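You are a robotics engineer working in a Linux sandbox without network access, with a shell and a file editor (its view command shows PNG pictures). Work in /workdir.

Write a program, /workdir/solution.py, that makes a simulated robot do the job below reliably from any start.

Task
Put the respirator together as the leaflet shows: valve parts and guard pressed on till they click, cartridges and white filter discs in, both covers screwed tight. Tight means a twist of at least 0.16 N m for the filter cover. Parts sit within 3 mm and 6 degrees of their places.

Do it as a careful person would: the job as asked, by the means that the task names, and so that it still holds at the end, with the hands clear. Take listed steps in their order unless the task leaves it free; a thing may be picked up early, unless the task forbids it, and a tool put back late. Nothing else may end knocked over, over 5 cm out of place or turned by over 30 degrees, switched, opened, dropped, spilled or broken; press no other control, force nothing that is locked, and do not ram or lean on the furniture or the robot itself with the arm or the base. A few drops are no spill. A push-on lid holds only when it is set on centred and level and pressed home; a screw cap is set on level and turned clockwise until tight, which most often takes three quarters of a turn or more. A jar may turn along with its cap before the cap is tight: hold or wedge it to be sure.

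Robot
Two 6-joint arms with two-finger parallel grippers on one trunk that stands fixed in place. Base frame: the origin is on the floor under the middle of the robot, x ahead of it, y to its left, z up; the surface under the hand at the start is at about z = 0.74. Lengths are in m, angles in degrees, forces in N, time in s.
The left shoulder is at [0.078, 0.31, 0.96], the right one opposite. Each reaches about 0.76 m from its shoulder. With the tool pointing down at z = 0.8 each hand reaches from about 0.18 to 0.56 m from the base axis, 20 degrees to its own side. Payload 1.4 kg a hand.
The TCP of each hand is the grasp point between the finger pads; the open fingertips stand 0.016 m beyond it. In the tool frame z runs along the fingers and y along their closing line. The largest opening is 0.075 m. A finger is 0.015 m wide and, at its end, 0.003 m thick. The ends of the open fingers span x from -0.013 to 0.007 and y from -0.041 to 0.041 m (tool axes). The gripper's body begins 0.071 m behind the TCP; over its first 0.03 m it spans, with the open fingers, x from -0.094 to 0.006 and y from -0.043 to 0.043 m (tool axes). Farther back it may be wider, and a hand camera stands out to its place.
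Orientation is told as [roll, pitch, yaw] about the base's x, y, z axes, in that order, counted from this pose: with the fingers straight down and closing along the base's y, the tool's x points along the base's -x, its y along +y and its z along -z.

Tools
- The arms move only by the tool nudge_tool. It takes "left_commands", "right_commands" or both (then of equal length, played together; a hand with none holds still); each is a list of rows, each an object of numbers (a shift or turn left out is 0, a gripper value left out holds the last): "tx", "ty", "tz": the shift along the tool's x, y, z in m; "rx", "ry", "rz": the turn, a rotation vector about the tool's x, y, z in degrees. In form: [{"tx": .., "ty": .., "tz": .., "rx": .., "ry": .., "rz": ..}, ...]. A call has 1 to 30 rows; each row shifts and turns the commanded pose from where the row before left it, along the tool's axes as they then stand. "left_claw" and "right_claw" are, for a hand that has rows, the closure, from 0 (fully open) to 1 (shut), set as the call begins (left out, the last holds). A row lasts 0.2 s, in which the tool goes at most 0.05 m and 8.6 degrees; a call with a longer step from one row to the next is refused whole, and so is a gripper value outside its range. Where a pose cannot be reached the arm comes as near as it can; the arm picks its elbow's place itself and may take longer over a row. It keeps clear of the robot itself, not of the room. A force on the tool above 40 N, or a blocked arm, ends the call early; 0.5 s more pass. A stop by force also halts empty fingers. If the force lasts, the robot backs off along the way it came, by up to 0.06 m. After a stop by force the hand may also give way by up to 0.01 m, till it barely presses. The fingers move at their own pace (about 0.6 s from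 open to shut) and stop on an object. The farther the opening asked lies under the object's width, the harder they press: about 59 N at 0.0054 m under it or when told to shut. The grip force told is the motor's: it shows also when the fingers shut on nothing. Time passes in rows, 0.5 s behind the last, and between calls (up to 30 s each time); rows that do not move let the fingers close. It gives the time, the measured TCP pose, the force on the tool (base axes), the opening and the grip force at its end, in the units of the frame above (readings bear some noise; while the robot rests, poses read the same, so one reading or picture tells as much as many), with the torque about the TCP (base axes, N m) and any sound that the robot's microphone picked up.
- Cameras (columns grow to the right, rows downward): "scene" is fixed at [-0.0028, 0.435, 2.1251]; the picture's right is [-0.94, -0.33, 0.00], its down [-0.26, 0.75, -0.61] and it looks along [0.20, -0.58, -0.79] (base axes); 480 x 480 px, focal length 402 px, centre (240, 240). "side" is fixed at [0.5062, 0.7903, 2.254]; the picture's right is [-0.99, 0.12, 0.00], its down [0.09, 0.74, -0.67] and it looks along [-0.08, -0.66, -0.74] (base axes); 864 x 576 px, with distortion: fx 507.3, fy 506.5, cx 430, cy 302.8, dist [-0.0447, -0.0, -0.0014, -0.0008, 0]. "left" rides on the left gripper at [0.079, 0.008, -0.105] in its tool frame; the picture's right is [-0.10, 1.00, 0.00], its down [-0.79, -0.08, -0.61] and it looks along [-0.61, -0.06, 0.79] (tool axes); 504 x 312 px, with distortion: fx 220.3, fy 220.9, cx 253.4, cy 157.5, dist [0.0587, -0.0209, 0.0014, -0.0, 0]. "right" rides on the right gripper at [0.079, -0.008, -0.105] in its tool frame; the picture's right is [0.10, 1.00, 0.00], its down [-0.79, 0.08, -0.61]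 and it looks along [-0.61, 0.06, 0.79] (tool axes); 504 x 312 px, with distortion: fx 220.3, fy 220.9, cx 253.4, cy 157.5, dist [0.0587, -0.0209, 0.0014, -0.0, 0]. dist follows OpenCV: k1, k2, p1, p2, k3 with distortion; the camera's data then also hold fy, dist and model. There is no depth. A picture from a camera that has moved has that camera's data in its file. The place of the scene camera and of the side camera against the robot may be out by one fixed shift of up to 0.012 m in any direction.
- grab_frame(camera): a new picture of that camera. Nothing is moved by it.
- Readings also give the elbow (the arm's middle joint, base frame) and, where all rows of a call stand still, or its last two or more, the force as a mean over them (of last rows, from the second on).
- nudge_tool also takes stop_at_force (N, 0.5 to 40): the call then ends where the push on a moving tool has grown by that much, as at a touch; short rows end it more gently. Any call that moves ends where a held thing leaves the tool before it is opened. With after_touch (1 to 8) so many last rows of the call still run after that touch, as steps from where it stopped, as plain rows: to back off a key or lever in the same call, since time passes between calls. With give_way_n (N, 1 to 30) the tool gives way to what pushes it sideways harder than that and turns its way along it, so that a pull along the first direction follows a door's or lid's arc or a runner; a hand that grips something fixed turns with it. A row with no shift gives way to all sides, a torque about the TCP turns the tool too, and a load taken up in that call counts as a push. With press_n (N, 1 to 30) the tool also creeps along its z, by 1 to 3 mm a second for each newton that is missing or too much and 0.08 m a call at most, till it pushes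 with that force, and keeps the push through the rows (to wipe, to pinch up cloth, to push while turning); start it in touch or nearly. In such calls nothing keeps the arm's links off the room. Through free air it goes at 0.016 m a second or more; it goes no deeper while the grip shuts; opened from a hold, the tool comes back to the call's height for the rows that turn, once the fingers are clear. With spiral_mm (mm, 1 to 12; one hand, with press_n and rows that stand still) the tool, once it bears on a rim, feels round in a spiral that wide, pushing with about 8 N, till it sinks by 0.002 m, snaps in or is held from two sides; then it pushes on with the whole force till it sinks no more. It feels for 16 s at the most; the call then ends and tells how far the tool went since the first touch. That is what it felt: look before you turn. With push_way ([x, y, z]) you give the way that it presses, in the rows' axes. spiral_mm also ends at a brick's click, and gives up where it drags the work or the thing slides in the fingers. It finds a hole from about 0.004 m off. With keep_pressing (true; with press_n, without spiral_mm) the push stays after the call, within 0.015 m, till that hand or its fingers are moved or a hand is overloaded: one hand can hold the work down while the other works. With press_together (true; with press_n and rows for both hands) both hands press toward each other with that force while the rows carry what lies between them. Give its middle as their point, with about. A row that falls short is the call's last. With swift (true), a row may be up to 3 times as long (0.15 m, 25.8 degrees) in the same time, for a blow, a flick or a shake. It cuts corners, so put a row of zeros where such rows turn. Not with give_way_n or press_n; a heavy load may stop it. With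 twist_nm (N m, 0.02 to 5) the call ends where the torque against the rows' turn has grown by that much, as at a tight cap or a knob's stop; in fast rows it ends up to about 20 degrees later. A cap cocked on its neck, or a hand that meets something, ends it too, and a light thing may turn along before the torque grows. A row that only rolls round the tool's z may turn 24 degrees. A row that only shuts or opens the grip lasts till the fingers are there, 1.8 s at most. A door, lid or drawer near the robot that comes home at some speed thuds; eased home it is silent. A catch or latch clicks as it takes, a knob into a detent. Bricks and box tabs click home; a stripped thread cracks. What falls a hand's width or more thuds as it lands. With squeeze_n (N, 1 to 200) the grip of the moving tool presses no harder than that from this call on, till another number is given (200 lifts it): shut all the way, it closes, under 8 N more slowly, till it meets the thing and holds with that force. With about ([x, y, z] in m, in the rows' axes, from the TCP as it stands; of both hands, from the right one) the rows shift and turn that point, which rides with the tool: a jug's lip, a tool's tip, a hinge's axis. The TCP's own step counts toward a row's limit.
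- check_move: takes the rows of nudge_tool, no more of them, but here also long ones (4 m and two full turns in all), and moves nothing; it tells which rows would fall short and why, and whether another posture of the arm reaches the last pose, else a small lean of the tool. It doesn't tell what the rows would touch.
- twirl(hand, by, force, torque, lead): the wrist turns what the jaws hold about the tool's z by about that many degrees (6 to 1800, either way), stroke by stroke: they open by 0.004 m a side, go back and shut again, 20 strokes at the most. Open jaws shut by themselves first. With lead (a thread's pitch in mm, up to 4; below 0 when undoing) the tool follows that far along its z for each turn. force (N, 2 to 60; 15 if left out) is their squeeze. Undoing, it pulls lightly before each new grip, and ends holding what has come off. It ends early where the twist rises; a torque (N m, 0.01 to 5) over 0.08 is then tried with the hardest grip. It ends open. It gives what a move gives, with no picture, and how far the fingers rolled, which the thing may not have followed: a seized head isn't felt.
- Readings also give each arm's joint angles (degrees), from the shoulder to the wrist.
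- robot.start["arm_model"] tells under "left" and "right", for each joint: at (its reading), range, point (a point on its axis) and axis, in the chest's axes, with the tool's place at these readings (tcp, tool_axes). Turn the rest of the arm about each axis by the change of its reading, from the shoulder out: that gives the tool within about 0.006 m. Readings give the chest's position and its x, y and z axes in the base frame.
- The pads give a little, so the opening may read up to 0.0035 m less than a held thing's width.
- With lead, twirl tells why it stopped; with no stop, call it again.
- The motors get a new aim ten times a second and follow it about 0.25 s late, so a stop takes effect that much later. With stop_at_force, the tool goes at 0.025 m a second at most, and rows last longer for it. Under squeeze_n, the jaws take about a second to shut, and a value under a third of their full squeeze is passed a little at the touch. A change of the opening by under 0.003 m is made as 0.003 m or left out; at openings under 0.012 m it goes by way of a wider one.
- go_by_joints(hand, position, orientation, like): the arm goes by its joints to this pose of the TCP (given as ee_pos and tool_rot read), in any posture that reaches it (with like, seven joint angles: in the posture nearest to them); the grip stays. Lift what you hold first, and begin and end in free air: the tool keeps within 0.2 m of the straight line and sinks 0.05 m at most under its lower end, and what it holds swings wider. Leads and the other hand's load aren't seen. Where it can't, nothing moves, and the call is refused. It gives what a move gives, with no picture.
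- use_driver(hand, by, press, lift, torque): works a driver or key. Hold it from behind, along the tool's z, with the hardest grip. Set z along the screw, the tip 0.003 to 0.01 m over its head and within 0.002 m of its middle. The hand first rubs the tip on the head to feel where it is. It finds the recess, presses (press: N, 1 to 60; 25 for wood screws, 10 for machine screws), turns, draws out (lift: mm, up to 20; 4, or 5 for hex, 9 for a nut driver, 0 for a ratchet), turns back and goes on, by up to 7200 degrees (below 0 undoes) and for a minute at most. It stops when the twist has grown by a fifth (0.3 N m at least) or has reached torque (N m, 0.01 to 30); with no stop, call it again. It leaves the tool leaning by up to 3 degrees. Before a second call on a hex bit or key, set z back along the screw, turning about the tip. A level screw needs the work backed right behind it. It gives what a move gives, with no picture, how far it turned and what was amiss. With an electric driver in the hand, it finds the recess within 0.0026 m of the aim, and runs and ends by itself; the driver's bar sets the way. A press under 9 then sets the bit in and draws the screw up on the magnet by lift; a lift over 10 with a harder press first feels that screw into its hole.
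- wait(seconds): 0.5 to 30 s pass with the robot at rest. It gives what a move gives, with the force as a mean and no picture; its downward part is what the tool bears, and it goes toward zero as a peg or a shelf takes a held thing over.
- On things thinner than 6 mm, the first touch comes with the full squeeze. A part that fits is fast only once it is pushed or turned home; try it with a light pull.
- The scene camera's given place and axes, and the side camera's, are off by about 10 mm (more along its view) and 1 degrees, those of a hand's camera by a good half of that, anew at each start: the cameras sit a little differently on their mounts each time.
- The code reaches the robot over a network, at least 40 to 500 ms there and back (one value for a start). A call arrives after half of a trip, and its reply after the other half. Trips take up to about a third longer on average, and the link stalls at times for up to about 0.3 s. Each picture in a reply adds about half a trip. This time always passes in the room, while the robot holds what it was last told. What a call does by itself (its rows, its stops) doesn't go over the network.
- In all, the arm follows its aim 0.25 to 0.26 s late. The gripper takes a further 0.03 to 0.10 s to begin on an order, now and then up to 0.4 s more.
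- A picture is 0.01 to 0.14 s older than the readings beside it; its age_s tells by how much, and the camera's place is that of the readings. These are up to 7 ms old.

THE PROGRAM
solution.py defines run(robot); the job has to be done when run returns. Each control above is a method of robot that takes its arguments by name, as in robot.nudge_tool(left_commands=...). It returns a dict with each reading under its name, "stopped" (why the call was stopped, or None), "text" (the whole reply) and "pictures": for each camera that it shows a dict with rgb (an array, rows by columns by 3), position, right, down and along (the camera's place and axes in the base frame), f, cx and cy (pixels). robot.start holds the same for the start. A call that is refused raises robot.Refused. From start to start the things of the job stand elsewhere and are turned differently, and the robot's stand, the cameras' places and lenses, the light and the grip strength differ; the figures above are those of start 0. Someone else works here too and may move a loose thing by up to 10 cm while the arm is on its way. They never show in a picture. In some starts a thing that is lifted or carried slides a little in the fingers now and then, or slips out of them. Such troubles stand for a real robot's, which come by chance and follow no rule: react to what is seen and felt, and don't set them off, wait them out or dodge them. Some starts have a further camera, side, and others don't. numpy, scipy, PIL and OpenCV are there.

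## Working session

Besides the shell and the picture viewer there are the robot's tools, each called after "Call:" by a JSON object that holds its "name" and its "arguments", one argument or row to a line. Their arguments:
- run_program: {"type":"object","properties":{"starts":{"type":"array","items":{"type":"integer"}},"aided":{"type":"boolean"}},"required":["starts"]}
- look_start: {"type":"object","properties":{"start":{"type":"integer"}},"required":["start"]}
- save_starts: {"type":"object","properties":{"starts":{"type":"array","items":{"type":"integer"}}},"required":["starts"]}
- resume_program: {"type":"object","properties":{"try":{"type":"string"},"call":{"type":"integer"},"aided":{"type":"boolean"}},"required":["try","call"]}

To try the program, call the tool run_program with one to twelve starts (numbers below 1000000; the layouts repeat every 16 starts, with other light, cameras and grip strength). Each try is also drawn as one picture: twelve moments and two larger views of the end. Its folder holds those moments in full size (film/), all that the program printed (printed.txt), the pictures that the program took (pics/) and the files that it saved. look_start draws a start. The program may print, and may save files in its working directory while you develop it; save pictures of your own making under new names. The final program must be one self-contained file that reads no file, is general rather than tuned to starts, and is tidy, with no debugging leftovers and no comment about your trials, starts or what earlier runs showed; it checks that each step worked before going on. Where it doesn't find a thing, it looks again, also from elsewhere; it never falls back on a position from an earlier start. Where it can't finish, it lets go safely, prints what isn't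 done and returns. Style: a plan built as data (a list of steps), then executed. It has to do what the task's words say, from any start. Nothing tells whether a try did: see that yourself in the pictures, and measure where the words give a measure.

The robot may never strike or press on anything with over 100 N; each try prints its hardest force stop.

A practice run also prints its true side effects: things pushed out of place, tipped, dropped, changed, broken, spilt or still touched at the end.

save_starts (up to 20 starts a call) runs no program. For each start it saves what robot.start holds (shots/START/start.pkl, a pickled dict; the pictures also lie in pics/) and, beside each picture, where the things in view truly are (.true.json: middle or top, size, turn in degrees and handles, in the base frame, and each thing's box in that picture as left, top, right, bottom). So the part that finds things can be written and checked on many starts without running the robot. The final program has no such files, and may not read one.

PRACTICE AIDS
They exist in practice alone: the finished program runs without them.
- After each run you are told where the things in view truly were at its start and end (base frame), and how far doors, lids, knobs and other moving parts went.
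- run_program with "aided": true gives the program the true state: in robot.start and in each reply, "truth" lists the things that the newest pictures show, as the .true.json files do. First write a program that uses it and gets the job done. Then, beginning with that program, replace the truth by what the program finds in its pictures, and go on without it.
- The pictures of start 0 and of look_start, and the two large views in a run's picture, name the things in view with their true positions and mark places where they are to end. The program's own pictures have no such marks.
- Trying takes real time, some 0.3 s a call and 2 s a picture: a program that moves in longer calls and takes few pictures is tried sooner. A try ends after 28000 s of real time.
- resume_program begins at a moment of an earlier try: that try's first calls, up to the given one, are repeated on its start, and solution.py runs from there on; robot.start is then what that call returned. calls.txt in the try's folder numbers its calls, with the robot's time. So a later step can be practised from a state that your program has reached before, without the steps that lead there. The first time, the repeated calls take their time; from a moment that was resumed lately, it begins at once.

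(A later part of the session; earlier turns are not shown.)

```bash
cd /workdir; cat src/d_sight.py src/e_find.py; cat dev/hooks.py
```

```text
# ---------------------------------------------------------------- measuring in pictures

def sample(image, pixels, how=cv2.INTER_LINEAR):
    return cv2.remap(image, pixels.astype(np.float32), None, how, borderMode=cv2.BORDER_REPLICATE)


class View:
    """One picture of a hand camera."""

    def __init__(self, tool, picture, tools):
        self.tool, self.camera, self.belief = tool, tool.camera, tool.belief
        self.rgb = picture["rgb"].astype(np.float32)
        self.size = np.array(self.rgb.shape[1::-1])
        self.focal = np.array([picture["f"], picture.get("fy", picture["f"])])
        self.centre = np.array([picture["cx"], picture["cy"]]) - 0.5
        self.dist = np.array(picture.get("dist", np.zeros(5)), float)
        self.tools, self.q = tools, tool.q
        self.blind = np.zeros(self.rgb.shape[:2], np.uint8)
        self.found = {}     # for each thing, which points of its outline were found

    @property
    def eye(self):
        """Where the camera was, by what is known of the arm now."""
        return forward(self.tool.hand, self.q + self.tool.error[:6])[0] @ self.camera.local

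    def project(self, points):
        """Pixels of points given in the camera's frame."""
        x, y = np.moveaxis(points[..., :2] / np.maximum(points[..., 2:], 0.004), -1, 0)
        k1, k2, p1, p2, k3 = self.dist
        r = np.minimum(x * x + y * y, 2.2)
        scale = 1 + r * (k1 + r * (k2 + r * k3)) + np.clip(2 * (p1 * y + p2 * x), -0.02, 0.02)
        return np.stack([x * scale + p2 * r, y * scale + p1 * r], -1) * self.focal + self.centre

    def rays(self, pixels):
        """Directions in the camera's frame."""
        rays = np.c_[(pixels - self.centre) / self.focal, np.ones(len(pixels))]
        for _ in range(4):
            rays[:, :2] += (pixels - self.project(rays)) / self.focal
        return rays

    def flow(self, pose, points):
        """Pixels of a thing's points, and how they move with a step of its pose in the camera's frame."""
        pixels = self.project(pose(points))
        moves = [self.project(pose.nudged(step * 1e-5)(points)) - pixels for step in np.eye(6)]
        return pixels, np.stack(moves, -1) * 1e5

    def mask_hands(self):
        """Blinds the picture where a hand, the other arm or the robot's body is in the way."""
        self.blind[:] = 0
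        to_camera, clouds = self.camera.pose.inv(), [BODY_DECK]
        for tool in self.tools:
            lumps = hand_hulls(tool.hand, tool.opening)
            if tool is self.tool:
                lumps = map(tool.pose, lumps[:4] + [box((-94, -62, -130), (7, 62, -60))])
            else:
                joints = forward(tool.hand, tool.q + tool.error[:6])[2]
                cube = box((-35,) * 3, (35,) * 3)
                lumps = [*map(tool.pose, lumps + [box((-10, -30, -150), (100, 30, -85))]),
                         *(np.vstack([joints[i] + cube, joints[j] + cube]) for i, j in ((1, 2), (2, 3), (3, 5)))]
            clouds += [filled(lump, 6) for lump in lumps]
        for points in map(to_camera, clouds):
            points = points[points[:, 2] > 0.008]
            if len(points) > 2:
                cv2.fillConvexPoly(self.blind, cv2.convexHull(self.project(points).round().astype(np.int32)), 1)
        self.blind[[0, -1]] = self.blind[:, [0, -1]] = 1
        self.blind = cv2.dilate(self.blind, np.ones((7, 7), np.uint8))

    def open_at(self, pixels):
        return sample(self.blind, pixels.reshape(len(pixels), -1, 2), cv2.INTER_NEAREST).reshape(pixels.shape[:-1]) == 0

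    def cast(self, rays, own=None, own_pose=None):
        """For rays in the camera's frame: how far they go, what stuff they meet and whether it is the own part's."""
        far, stuff, mine = np.full(len(rays), np.inf), np.full(len(rays), ELSE), np.zeros(len(rays), bool)
        units = rays / np.linalg.norm(rays, axis=1, keepdims=True)
        to_camera = self.camera.pose.inv()
        for part in self.belief.parts:
            riding = part.firm and part.parent is own
            pose = own_pose if part is own else own_pose @ part.local if riding else to_camera @ part.pose
            middle = pose(UP * HEIGHT[part.kind] / 2)
            near = np.flatnonzero(middle @ middle - (units @ middle) ** 2 < RADIUS[part.kind] ** 2 * 1.2
                                  + HEIGHT[part.kind] ** 2 / 4)
            unsquash = np.linalg.inv(part.squash)
            for lathe in SHAPES[part.kind] if len(near) else ():
                t, met = lathe.hit(pose.inv().t @ unsquash, rays[near] @ pose.R @ unsquash)
                first = t < far[near]
                far[near[first]], stuff[near[first]], mine[near[first]] = t[first], met[first], part is own or riding
        return far, stuff, mine

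    def normals(self, pose, points, tangents):
        along = self.project(pose(points + 1e-5 * tangents)) - self.project(pose(points))
        return along[:, ::-1] * [1, -1] / np.maximum(np.linalg.norm(along, axis=1, keepdims=True), 1e-12)

    def outline(self, part, pose):
        """The borders of a part that should show at this pose in the camera's frame: their points,
        their normals in the picture, pointing away from the telling stuff, and that stuff."""
        spacing = 3 * max(pose.t[2], 0.08) / self.focal[0]
        points, tangents = [], []
        for piece in [part] + [each for each in self.belief.parts if each.firm and each.parent is part]:
            local = Pose() if piece is part else piece.local
            for lathe in SHAPES[piece.kind]:
                places, ways = lathe.outline(np.linalg.solve(piece.squash, (pose @ local).inv().t), spacing)
                points.append(local(places @ piece.squash))
                tangents.append(ways @ piece.squash @ local.R.T)
        points, tangents = np.vstack(points), np.vstack(tangents)
        pixels, normals = self.project(pose(points)), self.normals(pose, points, tangents)
        inside = (pose(points)[:, 2] > 0.02) & (np.abs(pixels - self.centre) < self.size / 2 + 20).all(1)
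        points, pixels, normals = points[inside], pixels[inside], normals[inside]
        if not len(points):
            return points, normals, np.zeros(0, int)
        rays = np.vstack([pose(points), self.rays(pixels - 0.3 * normals), self.rays(pixels + 0.3 * normals)])
        far, stuff, mine = (each.reshape(3, -1) for each in self.cast(rays, part, pose))
        behind = stuff[1] < stuff[2]
        shown = (far[0] > 0.992) & (stuff[1] != stuff[2]) & (mine[1] | mine[2])
        return points[shown], np.where(behind[:, None], normals, -normals)[shown], stuff[1:].min(0)[shown]

    def snap(self, pose, spread, points, normals, stuffs):
        """The step, among those that the spread allows, which lays an outline best onto the picture."""
        some = slice(None, None, 1 + len(points) // 90)
        points, normals, stuffs = points[some], normals[some], stuffs[some]
        pixels, flow = self.flow(pose, points)
        root = np.linalg.cholesky(spread + 1e-12 * np.eye(6))
        _, sizes, modes = np.linalg.svd((flow @ root).reshape(-1, 6) / np.sqrt(len(points)), full_matrices=False)
        steps, sizes = root @ modes[:4].T / sizes[:4], sizes[:4]
        best, reach = np.zeros(4), np.minimum(3.5 * sizes, 45)
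        while reach.max() > 1.6:
            pitch = 1.0
            while np.prod(2 * (reach // pitch) + 1) > 2500:
                pitch *= 1.2
            grid = np.meshgrid(*[np.arange(-(r // pitch), r // pitch + 1) * pitch for r in reach])
            tries = best + np.stack(grid, -1).reshape(-1, 4)
            places = pixels + np.einsum("nij,hj->hni", flow @ steps, tries)
            soft = cv2.GaussianBlur(self.rgb, (0, 0), 0.6 * pitch)
            aside = normals * max(1.2, 0.8 * pitch)
            fall = ((sample(soft, places - aside) - sample(soft, places + aside)) * CONTRAST[stuffs]).sum(-1)
            score = (np.tanh(fall / 20) * self.open_at(places)).mean(1) - 0.004 * ((tries / sizes) ** 2).sum(1)
            best, reach = tries[score.argmax()], np.minimum(reach, 1.5 * pitch)
        return steps @ best

    def borders(self, pixels, normals, stuffs, reach):
        """How far along each normal the nearest fitting border lies, and how strong it is."""
        offsets = np.arange(-reach - 1.5, reach + 1.6, 0.25)
        places = pixels[:, None] + offsets[:, None] * normals[:, None]
        profile = (sample(self.rgb, places, cv2.INTER_CUBIC) * CONTRAST[stuffs][:, None]).sum(-1)
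        fall = -4 * gaussian_filter1d(profile, 2.5, axis=1, order=1, mode="nearest")[:, 5:-5]
        before, at, after = fall[:, :-2], fall[:, 1:-1], fall[:, 2:]
        offsets = offsets[6:-6]
        score = np.where((at > before) & (at >= after), at, 0) * np.exp(-0.5 * (offsets / reach) ** 2)
        pick = np.arange(len(score)), score.argmax(1)
        bend = np.minimum(before[pick] - 2 * at[pick] + after[pick], -1e-6)
        found = offsets[pick[1]] + np.clip(0.125 * (before[pick] - after[pick]) / bend, -0.2, 0.2)
        return found, np.where(score[pick] > 2, at[pick], 0)

    def fit(self, thing, outline, sigmas=None, least=None, count=0):
        """Lays an outline onto the picture and tells the filter if enough of it is found: the more,
        the less sure its place was. Returns whether it was, or None where too little of it is in sight.
        With sigmas, it is sought only that far from its place; least and count are the share and the
        number of its points that must be found."""
        prior = thing.against(self.camera)[0]
        if sigmas is None:
            spread = thing.spread(self.camera)
        else:
            root = turned(self.camera.pose.R.T, np.diag(sigmas))
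            spread = root @ root.T
        points, normals, stuffs = outline(prior)
        if len(points) < 10 or self.open_at(self.project(prior(points))).sum() < 10:
            return None
        flow = self.flow(prior, points)[1].reshape(-1, 6)
        unsure = np.sqrt(np.mean(np.sum(flow @ spread * flow, 1)))
        least = least or np.interp(unsure, [1.5, 5], [0.5, 0.6] if len(points) > 150 else [0.55, 0.72])
        step = self.snap(prior, spread, points, normals, stuffs)
        points, normals, stuffs = outline(prior.nudged(step))
        if len(points) < 10:
            return None
        certainty = np.linalg.inv(spread + 1e-12 * np.eye(6))
        for reach in (3, 2.5, 1.75, 1.5):
            pose = prior.nudged(step)
            pixels, flow = self.flow(pose, points)
            offsets, strength = self.borders(pixels, normals, stuffs, reach)
            shown = self.open_at(pixels)
            # Besides the pose, each stuff may look a little too wide, and the whole a little shifted.
            slack = np.c_[(stuffs[:, None] == np.unique(stuffs)) * 0.35, normals * 0.2]
            rows = np.c_[np.einsum("ni,nij->nj", normals, flow), slack]
            weights = shown * np.clip(strength / 12, 0, 1) ** 2 / 0.45 ** 2 / (1 + (offsets / (0.35 * reach)) ** 2)
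            A, b = rows.T * weights @ rows, rows.T * weights @ offsets
            through = A[:6, 6:] @ np.linalg.inv(A[6:, 6:] + np.eye(slack.shape[1]))
            A, b = A[:6, :6] - through @ A[6:, :6], b[:6] - through @ b[6:]
            step = step + np.linalg.solve(A + certainty, b - certainty @ step)
        if shown.sum() < max(10, 0.25 * len(shown)):
            return None
        found = self.found[thing] = ((strength > 2.5) & (np.abs(offsets) < 1.1))[shown]
        if step @ certainty @ step > 45 or found.mean() < least or found.sum() < count:
            return False
        sizes, ways = np.linalg.eigh(A)
        sizes = np.sqrt(np.maximum(sizes, 1e-3))
        self.belief.observe(thing, self.camera, pose, (ways * sizes).T, ways.T @ b / sizes)
        return True

    def measure(self, part, *demands, **more):
        return self.fit(part, lambda pose: self.outline(part, pose), *demands, **more)

    def measure_fingers(self):
        """The empty, open fingers tell how the camera sits on its hand."""
        tool = self.tool
        stations = np.r_[np.linspace(0.05, 0.95, 14), 1.2, 1.5, 1.8, 2.5, np.linspace(3.08, 3.9, 8), np.linspace(4.1, 4.9, 12)]
        points, tangents = [], []
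        for which, edges in enumerate(FINGER_EDGES):
            corners = finger_points(tool.hand, which, tool.opening, edges)
            along = np.diff(corners, axis=0)[stations.astype(int)]
            points.append(corners[stations.astype(int)] + along * (stations % 1)[:, None])
            tangents.append(along * (1 - 2 * which) * SIDE[tool.hand])
        points, tangents = np.vstack(points), np.vstack(tangents)
        black = np.full(len(points), list(STUFFS).index("k"))
        self.blind[:] = 0
        self.fit(tool, lambda pose: (points, self.normals(pose, points, tangents), black))
        self.mask_hands()

# ---------------------------------------------------------------- finding things in pictures

CELL = 2 * MM
GRID_X, GRID_Y = 0.1 + np.arange(350) * CELL, -0.6 + np.arange(600) * CELL
GRID = np.dstack(np.meshgrid(GRID_X, GRID_Y, indexing="ij"))
COMPASS = np.c_[np.cos(np.arange(16) * np.pi / 8), np.sin(np.arange(16) * np.pi / 8)]
# How a round thing stands out: the mix of log red, green and blue that is higher on it and by how much,
# the radii that show this colour, a radius just outside, and the heights of its top and its foot (mm).
LOOKS = {"blue": ((-0.3, -0.7, 1), 0.4, (0, 10), 20, 3, 0),
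         "orange": ((1, -1, 0), 0.25, (0, 8), 18, 3, 0),
         "cover": ((-1, 1, 0), 0.5, (29,), 40, 32, 0),
         "white": ((0, 0, 1), 0.3, (0, 12, 23), 34, 3, -3),
         "seat": ((0, 0, 1), 0.2, (3, 13), 20, 14, 0),
         "guard": ((-0.3, -0.4, -0.3), 0.4, (0, 16), 25, 33, 0),
         "cup": ((-1, 0, 0), 0.5, (14, 26), 37, 0, -34),
         "port": ((-1, 0, 0), 0.4, (6, 13), 24, 0, -20)}


def moved(image, offset):
    """A map whose cells hold what lies at this offset from them."""
    shift = np.float32([[1, 0, -offset[1] / CELL], [0, 1, -offset[0] / CELL]])
    return cv2.warpAffine(image, shift, image.shape[::-1], flags=cv2.INTER_NEAREST, borderValue=np.nan)


class Overhead:
    """A view laid flat, to search it for things that stand upright."""

    def __init__(self, view):
        self.view, self.eye = view, view.eye
        self.logs = np.log(view.rgb + 10)

    def flat(self, image, z, zoom=1):
        """The image on the plane at height z; not a number where it does not show that."""
        points = self.eye.inv()(np.insert(GRID[2::5, 2::5], 2, z, axis=2))
        pixels = cv2.resize(self.view.project(points).astype(np.float32), None, fx=5 * zoom, fy=5 * zoom)
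        depth = cv2.resize(points[..., 2].astype(np.float32), None, fx=5 * zoom, fy=5 * zoom)
        hidden = (sample(self.view.blind, pixels, cv2.INTER_NEAREST) > 0) | (depth < 0.05) | (depth > 0.5)
        return np.where(hidden, np.float32("nan"), sample(image, pixels))

    def rings(self, z):
        """How much the picture looks like circles within circles round each cell."""
        grey = self.flat(self.logs.mean(2), z, 2)
        slope = cv2.Sobel(grey, -1, 0, 1) + 1j * cv2.Sobel(grey, -1, 1, 0)
        with np.errstate(invalid="ignore"):
            grain = np.nan_to_num(slope ** 2 / (np.abs(slope) ** 2 + 0.15 ** 2))
        offsets = np.arange(-13, 14)[:, None] + 1j * np.arange(-13, 14)
        kernel = (np.abs(np.abs(offsets) - 7.5) < 5) * np.exp(2j * np.angle(offsets))
        return sum(cv2.filter2D(cv2.resize(part(grain), None, fx=0.5, fy=0.5, interpolation=cv2.INTER_AREA), -1, part(kernel))
                   for part in (np.real, np.imag)) / np.abs(kernel).sum()

    def likeness(self, kind, z):
        """For each cell, from 0 to about 1: how much it looks as if such a thing stood there with its foot at z."""
        if kind == "cartridge":
            return self.rings(z + HEIGHT[kind]) / 0.6
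        mix, step, inner, outer, top, foot = LOOKS[kind]
        colour = self.logs @ np.float32(mix)
        upper, lower = self.flat(colour, z + top * MM), self.flat(colour, z + foot * MM)
        total, count = 0, 0
        for way in COMPASS * MM:
            inside = np.min([moved(upper, way * radius) for radius in inner], 0)
            facing = (self.eye.t[0] - GRID_X[:, None]) * way[0] + (self.eye.t[1] - GRID_Y) * way[1] > 0
            rise = inside - np.where(facing, moved(lower, way * outer), moved(upper, way * outer))
            total, count = total + np.nan_to_num(np.clip(rise / step, 0, 1)), count + np.isfinite(rise)
        return cv2.GaussianBlur(total / np.maximum(count, 14), (0, 0), 1)

    def places(self, kind):
        """The likeliest poses of a loose part."""
        z = BOARD_Z + (0.005 if kind == "white" else -0.001)
        score = self.likeness(kind, z)
        peaks = (score >= 0.72) & (score == cv2.dilate(score, np.ones((21, 21))))
        return [Pose([*place, z]) for place in GRID[peaks][np.argsort(-score[peaks])[:4]]]

    def facepiece_places(self, tops):
        """The likeliest pose of the facepiece, given for each site what shows there and at what height."""
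        maps = {top: self.likeness(top[0], BOARD_Z + top[1]) for top in set(tops.values())}
        best, places = 0.6, []
        for yaw in np.arange(0, 360, 5) * DEG:
            turn = rot(UP * yaw)
            scores = np.nan_to_num([moved(maps[top], turn @ SITES[site]) for site, top in tops.items()])
            score = (scores.sum(0) + scores.min(0)) / 4
            if score.max() > best:
                best, places = score.max(), [Pose([*GRID.reshape(-1, 2)[score.argmax()], BOARD_Z], turn)]
        return places


def find_furniture(views):
    """From the survey's views: the board's pose, and a height map of all that stays in its place."""
    stack = np.array([[each.flat(each.logs[..., colour].copy(), BOARD_Z) for colour in range(3)]
                      for each in map(Overhead, views)])
    red, green, blue = np.ma.median(np.ma.masked_invalid(stack), axis=0).filled(0)
    wood, best = np.clip(red - blue, 0.1, 0.4), -np.inf
    offsets = np.dstack(np.meshgrid(np.arange(-110, 111), np.arange(-180, 181), indexing="ij")) * CELL
    for yaw in np.arange(-12, 12.1, 0.5) * DEG:
        turn = rot(UP * yaw)
        kernel = np.float32((np.abs(offsets @ turn[:2, :2]) < BOARD_HALF).all(2))
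        score = cv2.filter2D(wood, -1, kernel / kernel.sum(), borderType=cv2.BORDER_CONSTANT)
        if score.max() > best:
            best, board = score.max(), Pose([*GRID.reshape(-1, 2)[score.argmax()], BOARD_Z], turn)

    local = (GRID - board.t[:2]) @ board.R[:2, :2]
    on_board = (np.abs(local) < BOARD_HALF).all(2)
    heights = np.where(on_board, BOARD_Z, TABLE_Z)
    for place, radius in BOARD_STANDS:
        heights[np.linalg.norm(local - place, axis=2) < radius] = STAND_Z
    heights[GRID_X < BODY_FRONT] = BODY_TOP

    behind = (local[..., 0] > BOARD_HALF[0] + 0.004) & (np.abs(local[..., 1]) < 0.35)
    paper = cv2.morphologyEx(np.uint8(behind & (blue > np.median(green[on_board]) - 0.08)), cv2.MORPH_OPEN, np.ones((5, 25)))
    x, y = local[(paper > 0) if paper.sum() > 1500 else behind].T
    foot = np.percentile(x, 0.5)
    ends = np.percentile(y[x < foot + 0.03], [0, 100]) + [-0.01, 0.01]
    slope = np.clip((local[..., 0] - foot) / np.tan(LEAFLET_LEAN), 0, 0.27)
    leaflet = TABLE_Z + slope * (local[..., 1] > ends[0]) * (local[..., 1] < ends[1])
    return board, np.float32(np.maximum(heights, leaflet))
import pickle,os,time,traceback,sys
np.set_printoptions(precision=1,suppress=True,linewidth=220)
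KIND={'respirator facepiece':'facepiece','valve seat':'seat','orange valve disc':'orange','valve guard':'guard','blue valve disc':'blue','filter cartridge':'cartridge','white filter disc':'white','filter cover':'cover'}
LOG=open('log.txt','w')
def note(*a): print(*a,file=LOG,flush=True)
class Spy:
    def __init__(s,robot): s.robot=robot; s.start=robot.start; s.Refused=robot.Refused; s.n=0; s.seen=[]; s.log=[('start',{},s.slim(robot.start))]; s.eat(robot.start)
    def slim(s,r):
        r=dict(r)
        if r.get('pictures'): r['pictures']={c:{**p,'rgb':cv2.imencode('.png',p['rgb'][...,::-1])[1].tobytes()} for c,p in r['pictures'].items()}
        return r
    def eat(s,r):
        if r.get('truth'): s.seen=r['truth']
    def __getattr__(s,name):
        f=getattr(s.robot,name)
        def g(**kw):
            try: r=f(**kw)
            except s.Refused as e: s.log.append((name,kw,{'refused':str(e)})); note('   REFUSED',name,e); raise
            s.n+=1; s.eat(r); s.log.append((name,kw,s.slim(r)))
            extra={k:v for k,v in r.items() if k not in('pictures','truth','text','taken','stops so far','time','chest position','chest axes') and not k.startswith(('left_','right_')) and 'joints allow' not in k and v is not None}
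            if extra and name!='check_move': note('   #%d'%s.n,name,extra)
            return r
        return g
    def save(s): pickle.dump(s.log,open('log.pkl','wb'))
def overlay(v,name,sc=2):
    im=cv2.resize(np.clip(255*(v.rgb/255)**0.75*(1-0.15*v.blind[...,None]),0,255).astype(np.uint8),None,fx=sc,fy=sc,interpolation=cv2.INTER_CUBIC)
    for p in v.belief.parts:
        pose=p.against(v.camera)[0]; X,n,s=v.outline(p,pose)
        if len(X):
            for u in v.project(pose(X)): cv2.circle(im,tuple(np.round((u+.5)*sc-.5).astype(int)),0,(255,0,0),-1)
    cv2.imwrite(name+'.jpg',im[::-1,::-1,::-1])
def truth_of(sc,part):
    c=[t for t in sc.robot.seen if KIND.get(t['name'])==part.kind]
    return min(c,key=lambda t:norm(t['centre']-part.middle)) if c else None
def f1(v): return '('+' '.join('%.1f'%x for x in v)+')'
def f0(v): return '('+' '.join('%.0f'%x for x in v)+')'
def yaw(R): return np.degrees(np.arctan2(R[1,0],R[0,0]))
def tilt(R): return np.degrees(np.arccos(min(1,R[2,2])))
def describe(sc,part):
    f=sc.face; t=truth_of(sc,part); tf=truth_of(sc,f); s=part.kind[:4]; rel=part.against(f)[0]
    site=min(SITES.values(),key=lambda x:norm(x[:2]-rel.t[:2]))
    if part is not f and norm(site[:2]-rel.t[:2])<0.015:
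        s+=' on'+f1((rel.t-site)*1000)+' t%.1f'%tilt(rel.R)
        if t and tf: s+=' true'+f1((rot(-UP*tf['yaw']*DEG)@(np.array(t['centre'])-tf['centre'])+[0,0,0.039-HEIGHT[part.kind]/2]-site)*1000)+' t%d'%t['tilt']+(' y%d'%((t['yaw']-tf['yaw'])%360) if part.kind=='cover' else '')
    else:
        s+=f0(part.middle*1000)+' t%.0f'%tilt(part.pose.R)+(' y%.0f'%yaw(part.pose.R) if part is f else '')
        if t: s+=' err'+f0((part.middle-t['centre'])*1000)+' t%d'%t['tilt']+(' y%d'%t['yaw'] if part is f else '')
    return s
SHARES={}
_measure=View.measure
def measure_(v,part,*a,**k):
    r=_measure(v,part,*a,**k)
    if not a: SHARES.setdefault(part,[]).append('-' if r is None else '%d%s'%(100*v.found[part].mean(),'' if r else '!'))
    return r
View.measure=measure_
_watch=watch
def watch(sc,arm,*parts,**k):
    SHARES.clear(); fr=sys._getframe(2); bad=True
    try: r=_watch(sc,arm,*parts,**k); bad=False; return r
    finally:
        note('#%d %s:%d %s'%(sc.robot.n,fr.f_code.co_name,fr.f_lineno,arm.hand[0]),' | '.join(describe(sc,p)+' s'+','.join(SHARES.get(p,[])) for p in parts+tuple(q for q in sc.parts if q not in parts and (q is arm.held or q.site and not q.firm))),'F'+f0(sc.reply.get(arm.hand+'_mean force',arm.reading('ft_force'))),'w%.1f'%(1000*arm.tool.opening))
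        if bad: overlay(sc.view,'v%04d'%sc.robot.n)
_look=Scene.look
def look_(sc,arm,search=False):
    r=_look(sc,arm,search)
    if search: note('#%d search %s'%(sc.robot.n,arm.hand[0]),' '.join('%s%d/%d'%(p.kind[:2],p.seen,p.missed) for p in sc.parts if not p.site))
    return r
Scene.look=look_
def traced(name,say=lambda *a,**k:''):
    f=globals()[name]
    def g(*a,**k):
        sc=next((x for x in a if isinstance(x,Scene)),None) or a[0].scene
        note('>> #%d %s'%(sc.robot.n,name),say(*a,**k),'t=%.0f real=%.0f'%(sc.reply['time'],time.time()-T0))
        if name in('fit','tighten'): STATES[sc.robot.n]=dump_state(sc)
        try: return f(*a,**k)
        except Trouble as e: note('!! #%d %s: %s'%(sc.robot.n,name,e)); raise
    globals()[name]=g; return f,g
T0=time.time(); STATES={}; RESUME=None
def dump_state(sc):
    F=sc.belief.frames; ix=lambda x:None if x is None else F.index(x)
    fr=[{k:(('@',v.t.copy(),v.R.copy()) if isinstance(v,Pose) else v) for k,v in vars(f).items() if k not in('belief','parent','camera','slot')} for f in F]
    return dict(cov=sc.belief.cov.copy(),fr=fr,par=[ix(f.parent) for f in F],held={h:ix(a.held) for h,a in sc.arms.items()},ground=sc.ground,cmd={h:(a.command.t,a.command.R,a.command_known) for h,a in sc.arms.items()})
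def load_state(sc,d):
    F=sc.belief.frames; sc.belief.cov=d['cov']; sc.ground=d['ground']; sc.board=Pose()
    for f,v,p in zip(F,d['fr'],d['par']):
        vars(f).update({k:Pose(x[1],x[2]) if isinstance(x,tuple) else x for k,x in v.items()}); f.parent=None if p is None else F[p]
    for h,a in sc.arms.items():
        a.held=None if d['held'][h] is None else F[d['held'][h]]; a.command=Pose(*d['cmd'][h][:2]); a.command_known=d['cmd'][h][2]
        note('resumed',h,'joints off',(inverse(h,read_pose(sc.reply,h))[0]-a.tool.q)/DEG)
swap=dict([traced('take',lambda sc,g:'%s %s lean %d turn %d cost %.1f'%(g.arm.hand,g.part.kind,g.lean,(g.heading-g.arm.bearing(g.part.pose.t))/DEG,g.cost)),
  traced('put_down',lambda sc,a,p,*z:f0(p.t*1000)),traced('lower_in',lambda sc,a,s:s+' in hand'+f1(a.held.local.t*1000)+f0(a.held.local.R[:,2]*57.3)),traced('press_home'),traced('catch_thread'),traced('set_fork'),traced('stroke',lambda sc,s,c,o,**k:'%s lean %d %d deg, turned %d fork %d'%(s.arm.hand,s.lean,(s.first-s.last)/DEG+.5,c.turned/DEG,s.fork[2])),traced('recover'),traced('find'),
  traced('fit',lambda sc,s:s.text),traced('tighten')])
PLAN=[s._replace(skill=swap.get(s.skill,s.skill),finish=swap.get(s.finish,s.finish)) for s in PLAN]
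_trim=Arm.trim
def trim_(arm,pose,point,*a,**k):
    n=arm.scene.robot.n; m0=arm.miss(pose,point); m=_trim(arm,pose,point,*a,**k); b=rot(-UP*arm.bearing(pose.t)); note('     trim',f1(b@m0*1000),'->',f1(b@m*1000),arm.scene.robot.n-n); return m
Arm.trim=trim_
def wrap_(name):
    f=getattr(Arm,name)
    def g(arm,pose,point,*a,**k):
        n=arm.scene.robot.n; m0=arm.miss(pose,point); r=f(arm,pose,point,*a,**k); b=rot(-UP*arm.bearing(pose.t))
        if arm.scene.robot.n>n: note('     '+name,f1(b@m0*1000),'->',f1(b@arm.miss(pose,point)*1000),arm.scene.robot.n-n)
        return r
    setattr(Arm,name,g)
wrap_('line_up'); wrap_('sink')
_send=Arm.send
def send_(arm,*a,**k):
    p=arm.tool.pose
    try: return _send(arm,*a,**k)
    finally:
        who=sys._getframe(1).f_code.co_name; sc=arm.scene; who=sys._getframe(2).f_code.co_name if who=='send2_' else who
        if who in('steady','press_home','sweep','come_round','catch_thread'):
            t=truth_of(sc,sc.face); note('     #%d %s'%(sc.robot.n,who),'F'+f1(sc.reply.get(arm.hand+'_mean force',arm.reading('ft_force'))),'Tz %.2f'%arm.reading('torque')[2],'moved'+f1((arm.tool.pose.t-p.t)*1000),'yaw %.0f'%yaw(arm.tool.pose.R@p.R.T),'w%.1f'%(1000*arm.tool.opening),'g%.0f'%arm.reading('grip_force'))
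Arm.send=send_
_exact=Arm.send_exactly
def exact_(arm,*a,**k):
    p=arm.tool.pose
    try: return _exact(arm,*a,**k)
    finally:
        who=sys._getframe(1).f_code.co_name; sc=arm.scene
        if who in('relax','lower_in'): note('     #%d %s'%(sc.robot.n,who),'F'+f1(arm.reading('ft_force')),'Tz %.2f'%arm.reading('torque')[2],'moved'+f1((arm.tool.pose.t-p.t)*1000),'yaw %.0f'%yaw(arm.tool.pose.R@p.R.T))
Arm.send_exactly=exact_
OPS=[]; DEPTH=[0]; SC=[]
def ident(x):
    sc=SC[0]
    if isinstance(x,Part): return ('@part',sc.parts.index(x))
    if isinstance(x,Tool): return ('@tool',x.hand)
    if isinstance(x,Arm): return ('@arm',x.hand)
    if isinstance(x,Belief): return ('@belief',0)
    if isinstance(x,Scene): return ('@scene',0)
    if isinstance(x,Pose): return ('@pose',x.t.copy(),x.R.copy())
    return x
def recorded(owner,name):
    f=getattr(owner,name) if owner else globals()[name]
    def g(*a,**k):
        if SC and not DEPTH[0]:
            sc=SC[0]; fr=sys._getframe(1)
            OPS.append((name,len(sc.robot.log),[ident(x) for x in a],k,[(p.site,p.seen,p.firm) for p in sc.parts],{h:ident(x.held) for h,x in sc.arms.items()},fr.f_code.co_name,fr.f_lineno))
        DEPTH[0]+=1
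        try: return f(*a,**k)
        finally: DEPTH[0]-=1
    if owner: setattr(owner,name,g)
    else: globals()[name]=g
for o,n in ((Frame,'loosen'),(Frame,'hand_to'),(Frame,'restart'),(Scene,'look'),(Scene,'level'),(Scene,'settle'),(Belief,'observe'),(None,'watch')): recorded(o,n)
_tloosen=Tool.loosen
_init=Scene.__init__
def init_(sc,robot):
    _init(sc,robot)
    if RESUME:
        import base64,zlib; load_state(sc,pickle.loads(zlib.decompress(base64.b85decode(RESUME))))
    STATES['first']=dump_state(sc); SC.append(sc)
Scene.__init__=init_
MAX_TROUBLES=6; TROUBLES=[]
_attempt=attempt
def attempt(sc,text,*a):
    ok=_attempt(sc,text,*a)
    if not ok: TROUBLES.append(text)
    if len(TROUBLES)>MAX_TROUBLES: raise KeyboardInterrupt
    return ok
_run=run
def run(robot):
    spy=Spy(robot)
    try: _run(spy)
    except KeyboardInterrupt: note("!! ABORTED"); print("ABORTED")
    except Exception: note(traceback.format_exc()); raise
    finally: note('END real=%.0f calls=%d'%(time.time()-T0,spy.n)); spy.save(); pickle.dump((OPS,SC[0].ground),open('ops.pkl','wb')); pickle.dump(STATES,open('states.pkl','wb'))
```

```bash
cd /workdir; ls runs | tail -22; cat dev/lg.sh; grep -E '^(>>|!!)|heard|REFUSED|END' runs/044_start44/log.txt | cut -c1-170 | tail -50
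```

```text
039_start25
039_start26
039_start27
039_start28
039_start29
039_start30
039_start31
040_start24
041_start24
042_start24
043_start27
044_start33
044_start36
044_start40
044_start41
044_start42
044_start43
044_start44
044_start45
044_start46
044_start47
045_start40
#!/bin/bash
# lg.sh run from to : log lines between call numbers
awk -v a=$2 -v b=$3 '{ if (match($0,/#[0-9]+/)) n=substr($0,RSTART+1,RLENGTH-1)+0; if (n>=a && n<=b) print }' /workdir/runs/$1/log.txt | sed -E 's/face\([^|]*err\([^)]*\) (t[0-9]+ y-?[0-9]+)/f \1/; s/lower_in/li/; s/^ +/ /' | cut -c1-${4:-170}
>> #388 take right facepiece lean 22 turn -26 cost 0.5 t=484 real=566
>> #416 put_down (442 -114 823) t=509 real=588
>> #431 take right blue lean 18 turn 0 cost 6.4 t=524 real=610
>> #453 lower_in first cup in hand(2.1 -0.2 17.6)(-18 -0 -54) t=546 real=630
>> #484 press_home  t=569 real=667
   #488 nudge_tool {'heard': 'snap'}
>> #494 fit press a blue disc onto the pin in the other cup t=583 real=692
>> #496 take left blue lean 18 turn 0 cost 7.3 t=589 real=696
>> #515 lower_in second cup in hand(2.7 -0.4 18.2)(-20 0 -54) t=608 real=716
>> #543 press_home  t=630 real=753
   #547 nudge_tool {'heard': 'snap'}
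>> #553 fit put one cartridge in t=645 real=777
>> #557 take right cartridge lean 8 turn 0 cost 6.4 t=653 real=783
>> #579 lower_in first cup in hand(5.7 0.0 33.4)(-8 -0 -57) t=676 real=803
>> #610 fit put the other cartridge in t=701 real=839
>> #612 take left cartridge lean 8 turn 0 cost 7.3 t=706 real=842
>> #631 lower_in second cup in hand(3.5 -0.3 30.8)(-8 1 -57) t=726 real=865
>> #667 fit lay a white disc on one cartridge t=755 real=906
>> #669 take right white lean 10 turn 0 cost 6.4 t=762 real=911
>> #689 lower_in first cup in hand(0.6 -0.6 14.0)(-8 3 -57) t=781 real=929
>> #710 fit lay a white disc on the other cartridge t=801 real=951
>> #712 take left white lean 10 turn 0 cost 7.3 t=806 real=954
>> #729 lower_in second cup in hand(1.7 0.0 14.5)(-10 1 -56) t=824 real=970
>> #751 fit set one cover on t=845 real=995
>> #752 take left cover lean 8 turn 0 cost 7.3 t=845 real=996
>> #778 lower_in second cup in hand(1.4 -0.1 25.3)(-8 0 -57) t=870 real=1016
>> #853 catch_thread  t=922 real=1104
!! #861 fit: the filter cover does not sit in its place
>> #861 recover  t=932 real=1122
>> #861 fit set one cover on t=932 real=1122
>> #863 take right cover lean 8 turn 0 cost 6.9 t=939 real=1127
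>> #886 lower_in first cup in hand(-0.4 -0.1 26.2)(-8 -0 -57) t=963 real=1154
!! #888 lower_in: the facepiece has moved
!! #888 fit: the facepiece has moved
>> #888 recover  t=965 real=1160
>> #888 fit set one cover on t=965 real=1160
!! #972 fit: cannot find the facepiece
>> #972 recover  t=1134 real=1504
>> #972 fit set one cover on t=1134 real=1504
>> #974 put_down (416 -270 774) t=1138 real=1512
!! #1069 put_down: the filter cover has moved
!! #1069 fit: the filter cover has moved
>> #1069 recover  t=1217 real=1721
>> #1069 fit set one cover on t=1217 real=1721
!! #1148 fit: cannot find the facepiece or the filter cover
>> #1148 recover  t=1374 real=1835
>> #1148 fit set one cover on t=1374 real=1835
!! #1228 fit: cannot find the facepiece or the filter cover
!! ABORTED
END real=1949 calls=1228
```

```bash
cd /workdir; cat dev/wh3.py; cat dev/wh4.py; OMP_NUM_THREADS=1 python3 dev/wh3.py runs/044_start4[3-7] runs/044_start33 runs/044_start36 2>&1 | cut -c1-220 | head -60
```

```text
"""wh3.py runs : true offsets of the whites (mm) at the phases of a try"""
import pickle,sys,re,numpy as np
for d in sys.argv[1:]:
    L=pickle.load(open(f'/workdir/runs/{d}/log.pkl','rb')); n=0; now={}; hist={}
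    for name,kw,r in L[1:]:
        n+='refused' not in r
        T=r.get('truth') or []; f=[t for t in T if 'facep' in t['name']]
        if f and name=='grab_frame' and f[0]['tilt']<2:
            f=f[0]; a=np.radians(f['yaw']); R=np.array([[np.cos(a),np.sin(a)],[-np.sin(a),np.cos(a)]])
            for t in T:
                if 'white filter' in t['name'] and abs(t['centre'][2]-f['centre'][2]-0.056)<0.003:
                    p=R@(np.array(t['centre'][:2])-f['centre'][:2])*1000; k=int(p[0]<0); hist.setdefault(k,[]).append((n,p-[48*(1-2*k),10.3]))
    marks=[(int(m[1]),m[2]) for m in re.finditer(r'^>> #(\d+) (fit set one cover|fit set the other cover|tighten)',open(f'/workdir/runs/{d}/log.txt').read(),re.M)]+[(10**6,'end')]
    out=[]
    for k in sorted(hist):
        s=[]
        for m,_ in marks:
            h=[p for n,p in hist[k] if n<=m][-2:]
            s.append('%.1f'%np.linalg.norm(np.mean(h,0)) if h else '-')
        out.append(' '.join(s))
    print(d,' | '.join(out))
"""wh4.py runs : moments at which a white disc shifted on its cartridge"""
import pickle,sys,re,numpy as np
for d in sys.argv[1:]:
    L=pickle.load(open(f'/workdir/runs/{d}/log.pkl','rb')); n=0; last={}; ev=[]; print('==',d); lf=None
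    who={int(m[1]):m[2] for m in re.finditer(r'^#(\d+) (\S+)',open(f'/workdir/runs/{d}/log.txt').read(),re.M)}
    for name,kw,r in L[1:]:
        n+='refused' not in r
        if name!='grab_frame':
            rows=[v for k,v in kw.items() if k.endswith('commands')]; c=[v for k,v in kw.items() if k.endswith('claw')]
            ev.append('j' if name=='go_by_joints' else 'c' if name=='check_move' else (' open ' if c[0]<.9 else ' shut%d '%kw.get('squeeze_n',0)) if c else ' N%d '%len(rows[0])); continue
        T=r.get('truth') or []; f=[t for t in T if 'facep' in t['name']]
        if not f: continue
        f=f[0]; a=np.radians(f['yaw']); R=np.array([[np.cos(a),np.sin(a)],[-np.sin(a),np.cos(a)]]); s=''; fc=np.array(f['centre'])*1000
        for t in T:
            if 'white filter' in t['name'] and abs(t['centre'][2]-f['centre'][2]-0.056)<0.003 and f['tilt']<2:
                p=R@(np.array(t['centre'][:2])-f['centre'][:2])*1000; k=int(p[0]<0); p=p-[48*(1-2*k),10.3]; y=(t['yaw']-f['yaw'])%360
                if k not in last: last[k]=(p,y)
                if np.linalg.norm(p-last[k][0])>1.5: s+=' w%d (%.1f %.1f)->(%.1f %.1f) turn %d'%(k,*last[k][0],*p,(y-last[k][1]+180)%360-180); last[k]=(p,y)
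        cov=[round((t['centre'][2]-f['centre'][2])*1000+39-16.5,1) for t in T if 'cover' in t['name'] and np.linalg.norm(np.array(t['centre'][:2])-f['centre'][:2])<.06]
        if s: print(n,who.get(n),''.join(ev)[-30:],'|',s,'face moved',np.round(fc-lf[0]).astype(int),'tilt',lf[1],f['tilt'],'covers',cov)
        ev=[]; lf=(fc,f['tilt'])
Traceback (most recent call last):
  File "/workdir/dev/wh3.py", line 4, in <module>
    L=pickle.load(open(f'/workdir/runs/{d}/log.pkl','rb')); n=0; now={}; hist={}
                  ~~~~^^^^^^^^^^^^^^^^^^^^^^^^^^^^^^^^^^^
FileNotFoundError: [Errno 2] No such file or directory: '/workdir/runs/runs/044_start43/log.pkl'
```

```bash
cd /workdir; OMP_NUM_THREADS=1 python3 dev/wh3.py 044_start4{3,4,5,6,7} 044_start33 044_start36 2>&1 | cut -c1-220; OMP_NUM_THREADS=1 python3 dev/wh4.py 044_start4{3,5,6,7} 044_start33 044_start36 | cut -c1-200
```

```text
044_start43 0.7 1.4 0.5 0.9 1.8 0.7 1.2 | 1.2 1.1 1.1 0.4 1.1 1.4 1.5
044_start44 1.7 0.7 1.5 2.4 2.4 2.4 2.4 | 1.1 1.5 1.4 1.9 1.9 1.9 1.9
044_start45 1.1 2.5 4.0 3.6 4.2 | 1.0 1.1 0.7 0.3 0.7
044_start46 0.7 1.5 1.5 0.7 0.5 | 0.2 0.7 3.0 3.7 3.4
044_start47 2.5 1.9 1.9 1.5 2.2 | 2.0 2.0 1.1 1.6 1.8
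044_start33 0.6 0.6 0.6 0.4 1.1 0.9 | 0.5 2.2 2.2 0.5 1.5 1.2
044_start36 1.9 0.6 1.9 1.8 2.0 | 1.8 0.9 0.8 1.1 1.0
== 044_start43
539 take_aim:1515 j |  w0 (0.4 -1.3)->(-0.1 0.9) turn 0 face moved [0 0 0] tilt 0 0 covers []
541 take_aim:1515 j |  w0 (-0.1 0.9)->(1.6 -0.6) turn 0 face moved [0 0 0] tilt 0 0 covers []
751 lower_in:1660 jj |  w0 (1.6 -0.6)->(-0.8 -0.2) turn 0 face moved [0 0 0] tilt 1 1 covers [75.5, 75.5]
922 stroke:1804 j shut2  open jjjjjjj N12  N6  |  w0 (-0.8 -0.2)->(0.8 -0.3) turn 0 face moved [ 8 -3  0] tilt 0 0 covers [69.5, 74.5]
972 search open  N9  N8 j N27  N25  open  |  w0 (0.8 -0.3)->(-1.4 0.4) turn 0 face moved [ 0  0 -1] tilt 2 0 covers [69.5, 75.5]
1241 stroke:1804  j shut2  open jjjjjj N15  N6  |  w1 (-0.9 0.6)->(-1.3 -3.8) turn 3 w0 (-1.4 0.4)->(-2.4 2.6) turn 4 face moved [ 12 -67   0] tilt 0 0 covers [69.5, 69.5]
1274 stroke:1804  j shut2  open jjjjjj N15  N6  |  w1 (-1.3 -3.8)->(0.5 1.8) turn 32 w0 (-2.4 2.6)->(0.6 0.5) turn 31 face moved [-59 -66   0] tilt 0 0 covers [69.5, 69.5]
== 044_start45
653 lower_in:1652 jjjj |  w0 (0.5 -1.1)->(-1.6 -1.9) turn 0 face moved [0 0 0] tilt 0 0 covers []
693 lower_in:1652 jj |  w0 (-1.6 -1.9)->(0.7 0.8) turn 1 face moved [0 0 0] tilt 0 0 covers []
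755 lower_in:1652 jj |  w0 (0.7 0.8)->(-2.5 2.0) turn -2 face moved [0 0 0] tilt 0 0 covers [76.5]
905 lower_in:1660 jj |  w0 (-2.5 2.0)->(-1.5 4.7) turn 1 face moved [0 0 1] tilt 0 1 covers [74.5, 74.5]
953 stroke:1804 t7  N29 j open jjjjjj N24  N5  |  w1 (0.8 -0.3)->(-0.2 0.9) turn 1 face moved [0 1 0] tilt 0 0 covers [73.5, 75.5]
991 come_round:1531 jjjjjjjj |  w0 (-1.5 4.7)->(-1.7 2.7) turn 0 face moved [-1  0  0] tilt 0 0 covers [72.5, 75.5]
1066 tighten:1859 N29 j N17 j shut2  open jjjjjj |  w1 (-0.2 0.9)->(0.6 -0.4) turn 0 face moved [-4 -4  0] tilt 0 0 covers [69.5, 75.5]
1109 stroke:1804 t7  N29 j open jjjjjj N24  N5  |  w1 (0.6 -0.4)->(-0.4 1.3) turn -1 face moved [1 0 0] tilt 0 0 covers [69.5, 73.5]
1136 take_aim:1515 jj |  w1 (-0.4 1.3)->(0.6 -0.4) turn 1 face moved [-1  0  0] tilt 0 0 covers [69.5, 72.5]
== 044_start46
779 lower_in:1660 jj |  w0 (-0.4 0.6)->(-0.4 2.4) turn 1 face moved [0 0 0] tilt 1 1 covers [74.5]
860 lower_in:1652 jjjj |  w1 (0.1 0.2)->(3.2 0.8) turn 3 face moved [0 1 0] tilt 0 0 covers [76.5, 74.5]
888 stroke:1804  N6 jjj shut2  N6  |  w0 (-0.4 2.4)->(-0.7 0.4) turn 0 face moved [0 0 0] tilt 0 0 covers [74.5, 74.5]
== 044_start47
1031 stroke:1804 7  N29 j open jjjjjjj N24  N5  |  w0 (-1.3 -2.1)->(-1.6 -0.5) turn 1 face moved [0 0 0] tilt 0 0 covers [74.5, 69.5]
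1062 tighten:1859 29 j N17 j shut2  open jjjjjjj |  w0 (-1.6 -0.5)->(-0.4 -1.8) turn -1 face moved [ 2 -2  0] tilt 0 0 covers [74.5, 69.5]
== 044_start33
807 leave_on:1727  N13 j open  |  w1 (0.5 0.2)->(0.7 2.0) turn 0 face moved [0 0 0] tilt 0 0 covers [74.5]
910 leave_on:1727  N13 j open  |  w1 (0.7 2.0)->(0.5 0.2) turn 1 face moved [0 0 0] tilt 0 0 covers [74.5, 74.5]
1053 come_round:1531 jjjjjjj |  w1 (0.5 0.2)->(1.7 2.0) turn -1 face moved [0 0 0] tilt 0 0 covers [69.5, 74.5]
1069 tighten:1859 N29 j N17 j shut2  open jjjjjj |  w1 (1.7 2.0)->(0.4 0.3) turn 0 face moved [0 4 0] tilt 0 0 covers [69.5, 74.5]
1090 stroke:1804  N6 j shut2  N6  |  w1 (0.4 0.3)->(1.9 0.9) turn 0 face moved [0 1 0] tilt 0 0 covers [69.5, 74.5]
== 044_start36
644 take_aim:1515 jjj |  w0 (-0.6 -0.9)->(-0.6 1.1) turn 0 face moved [0 0 0] tilt 0 0 covers []
```

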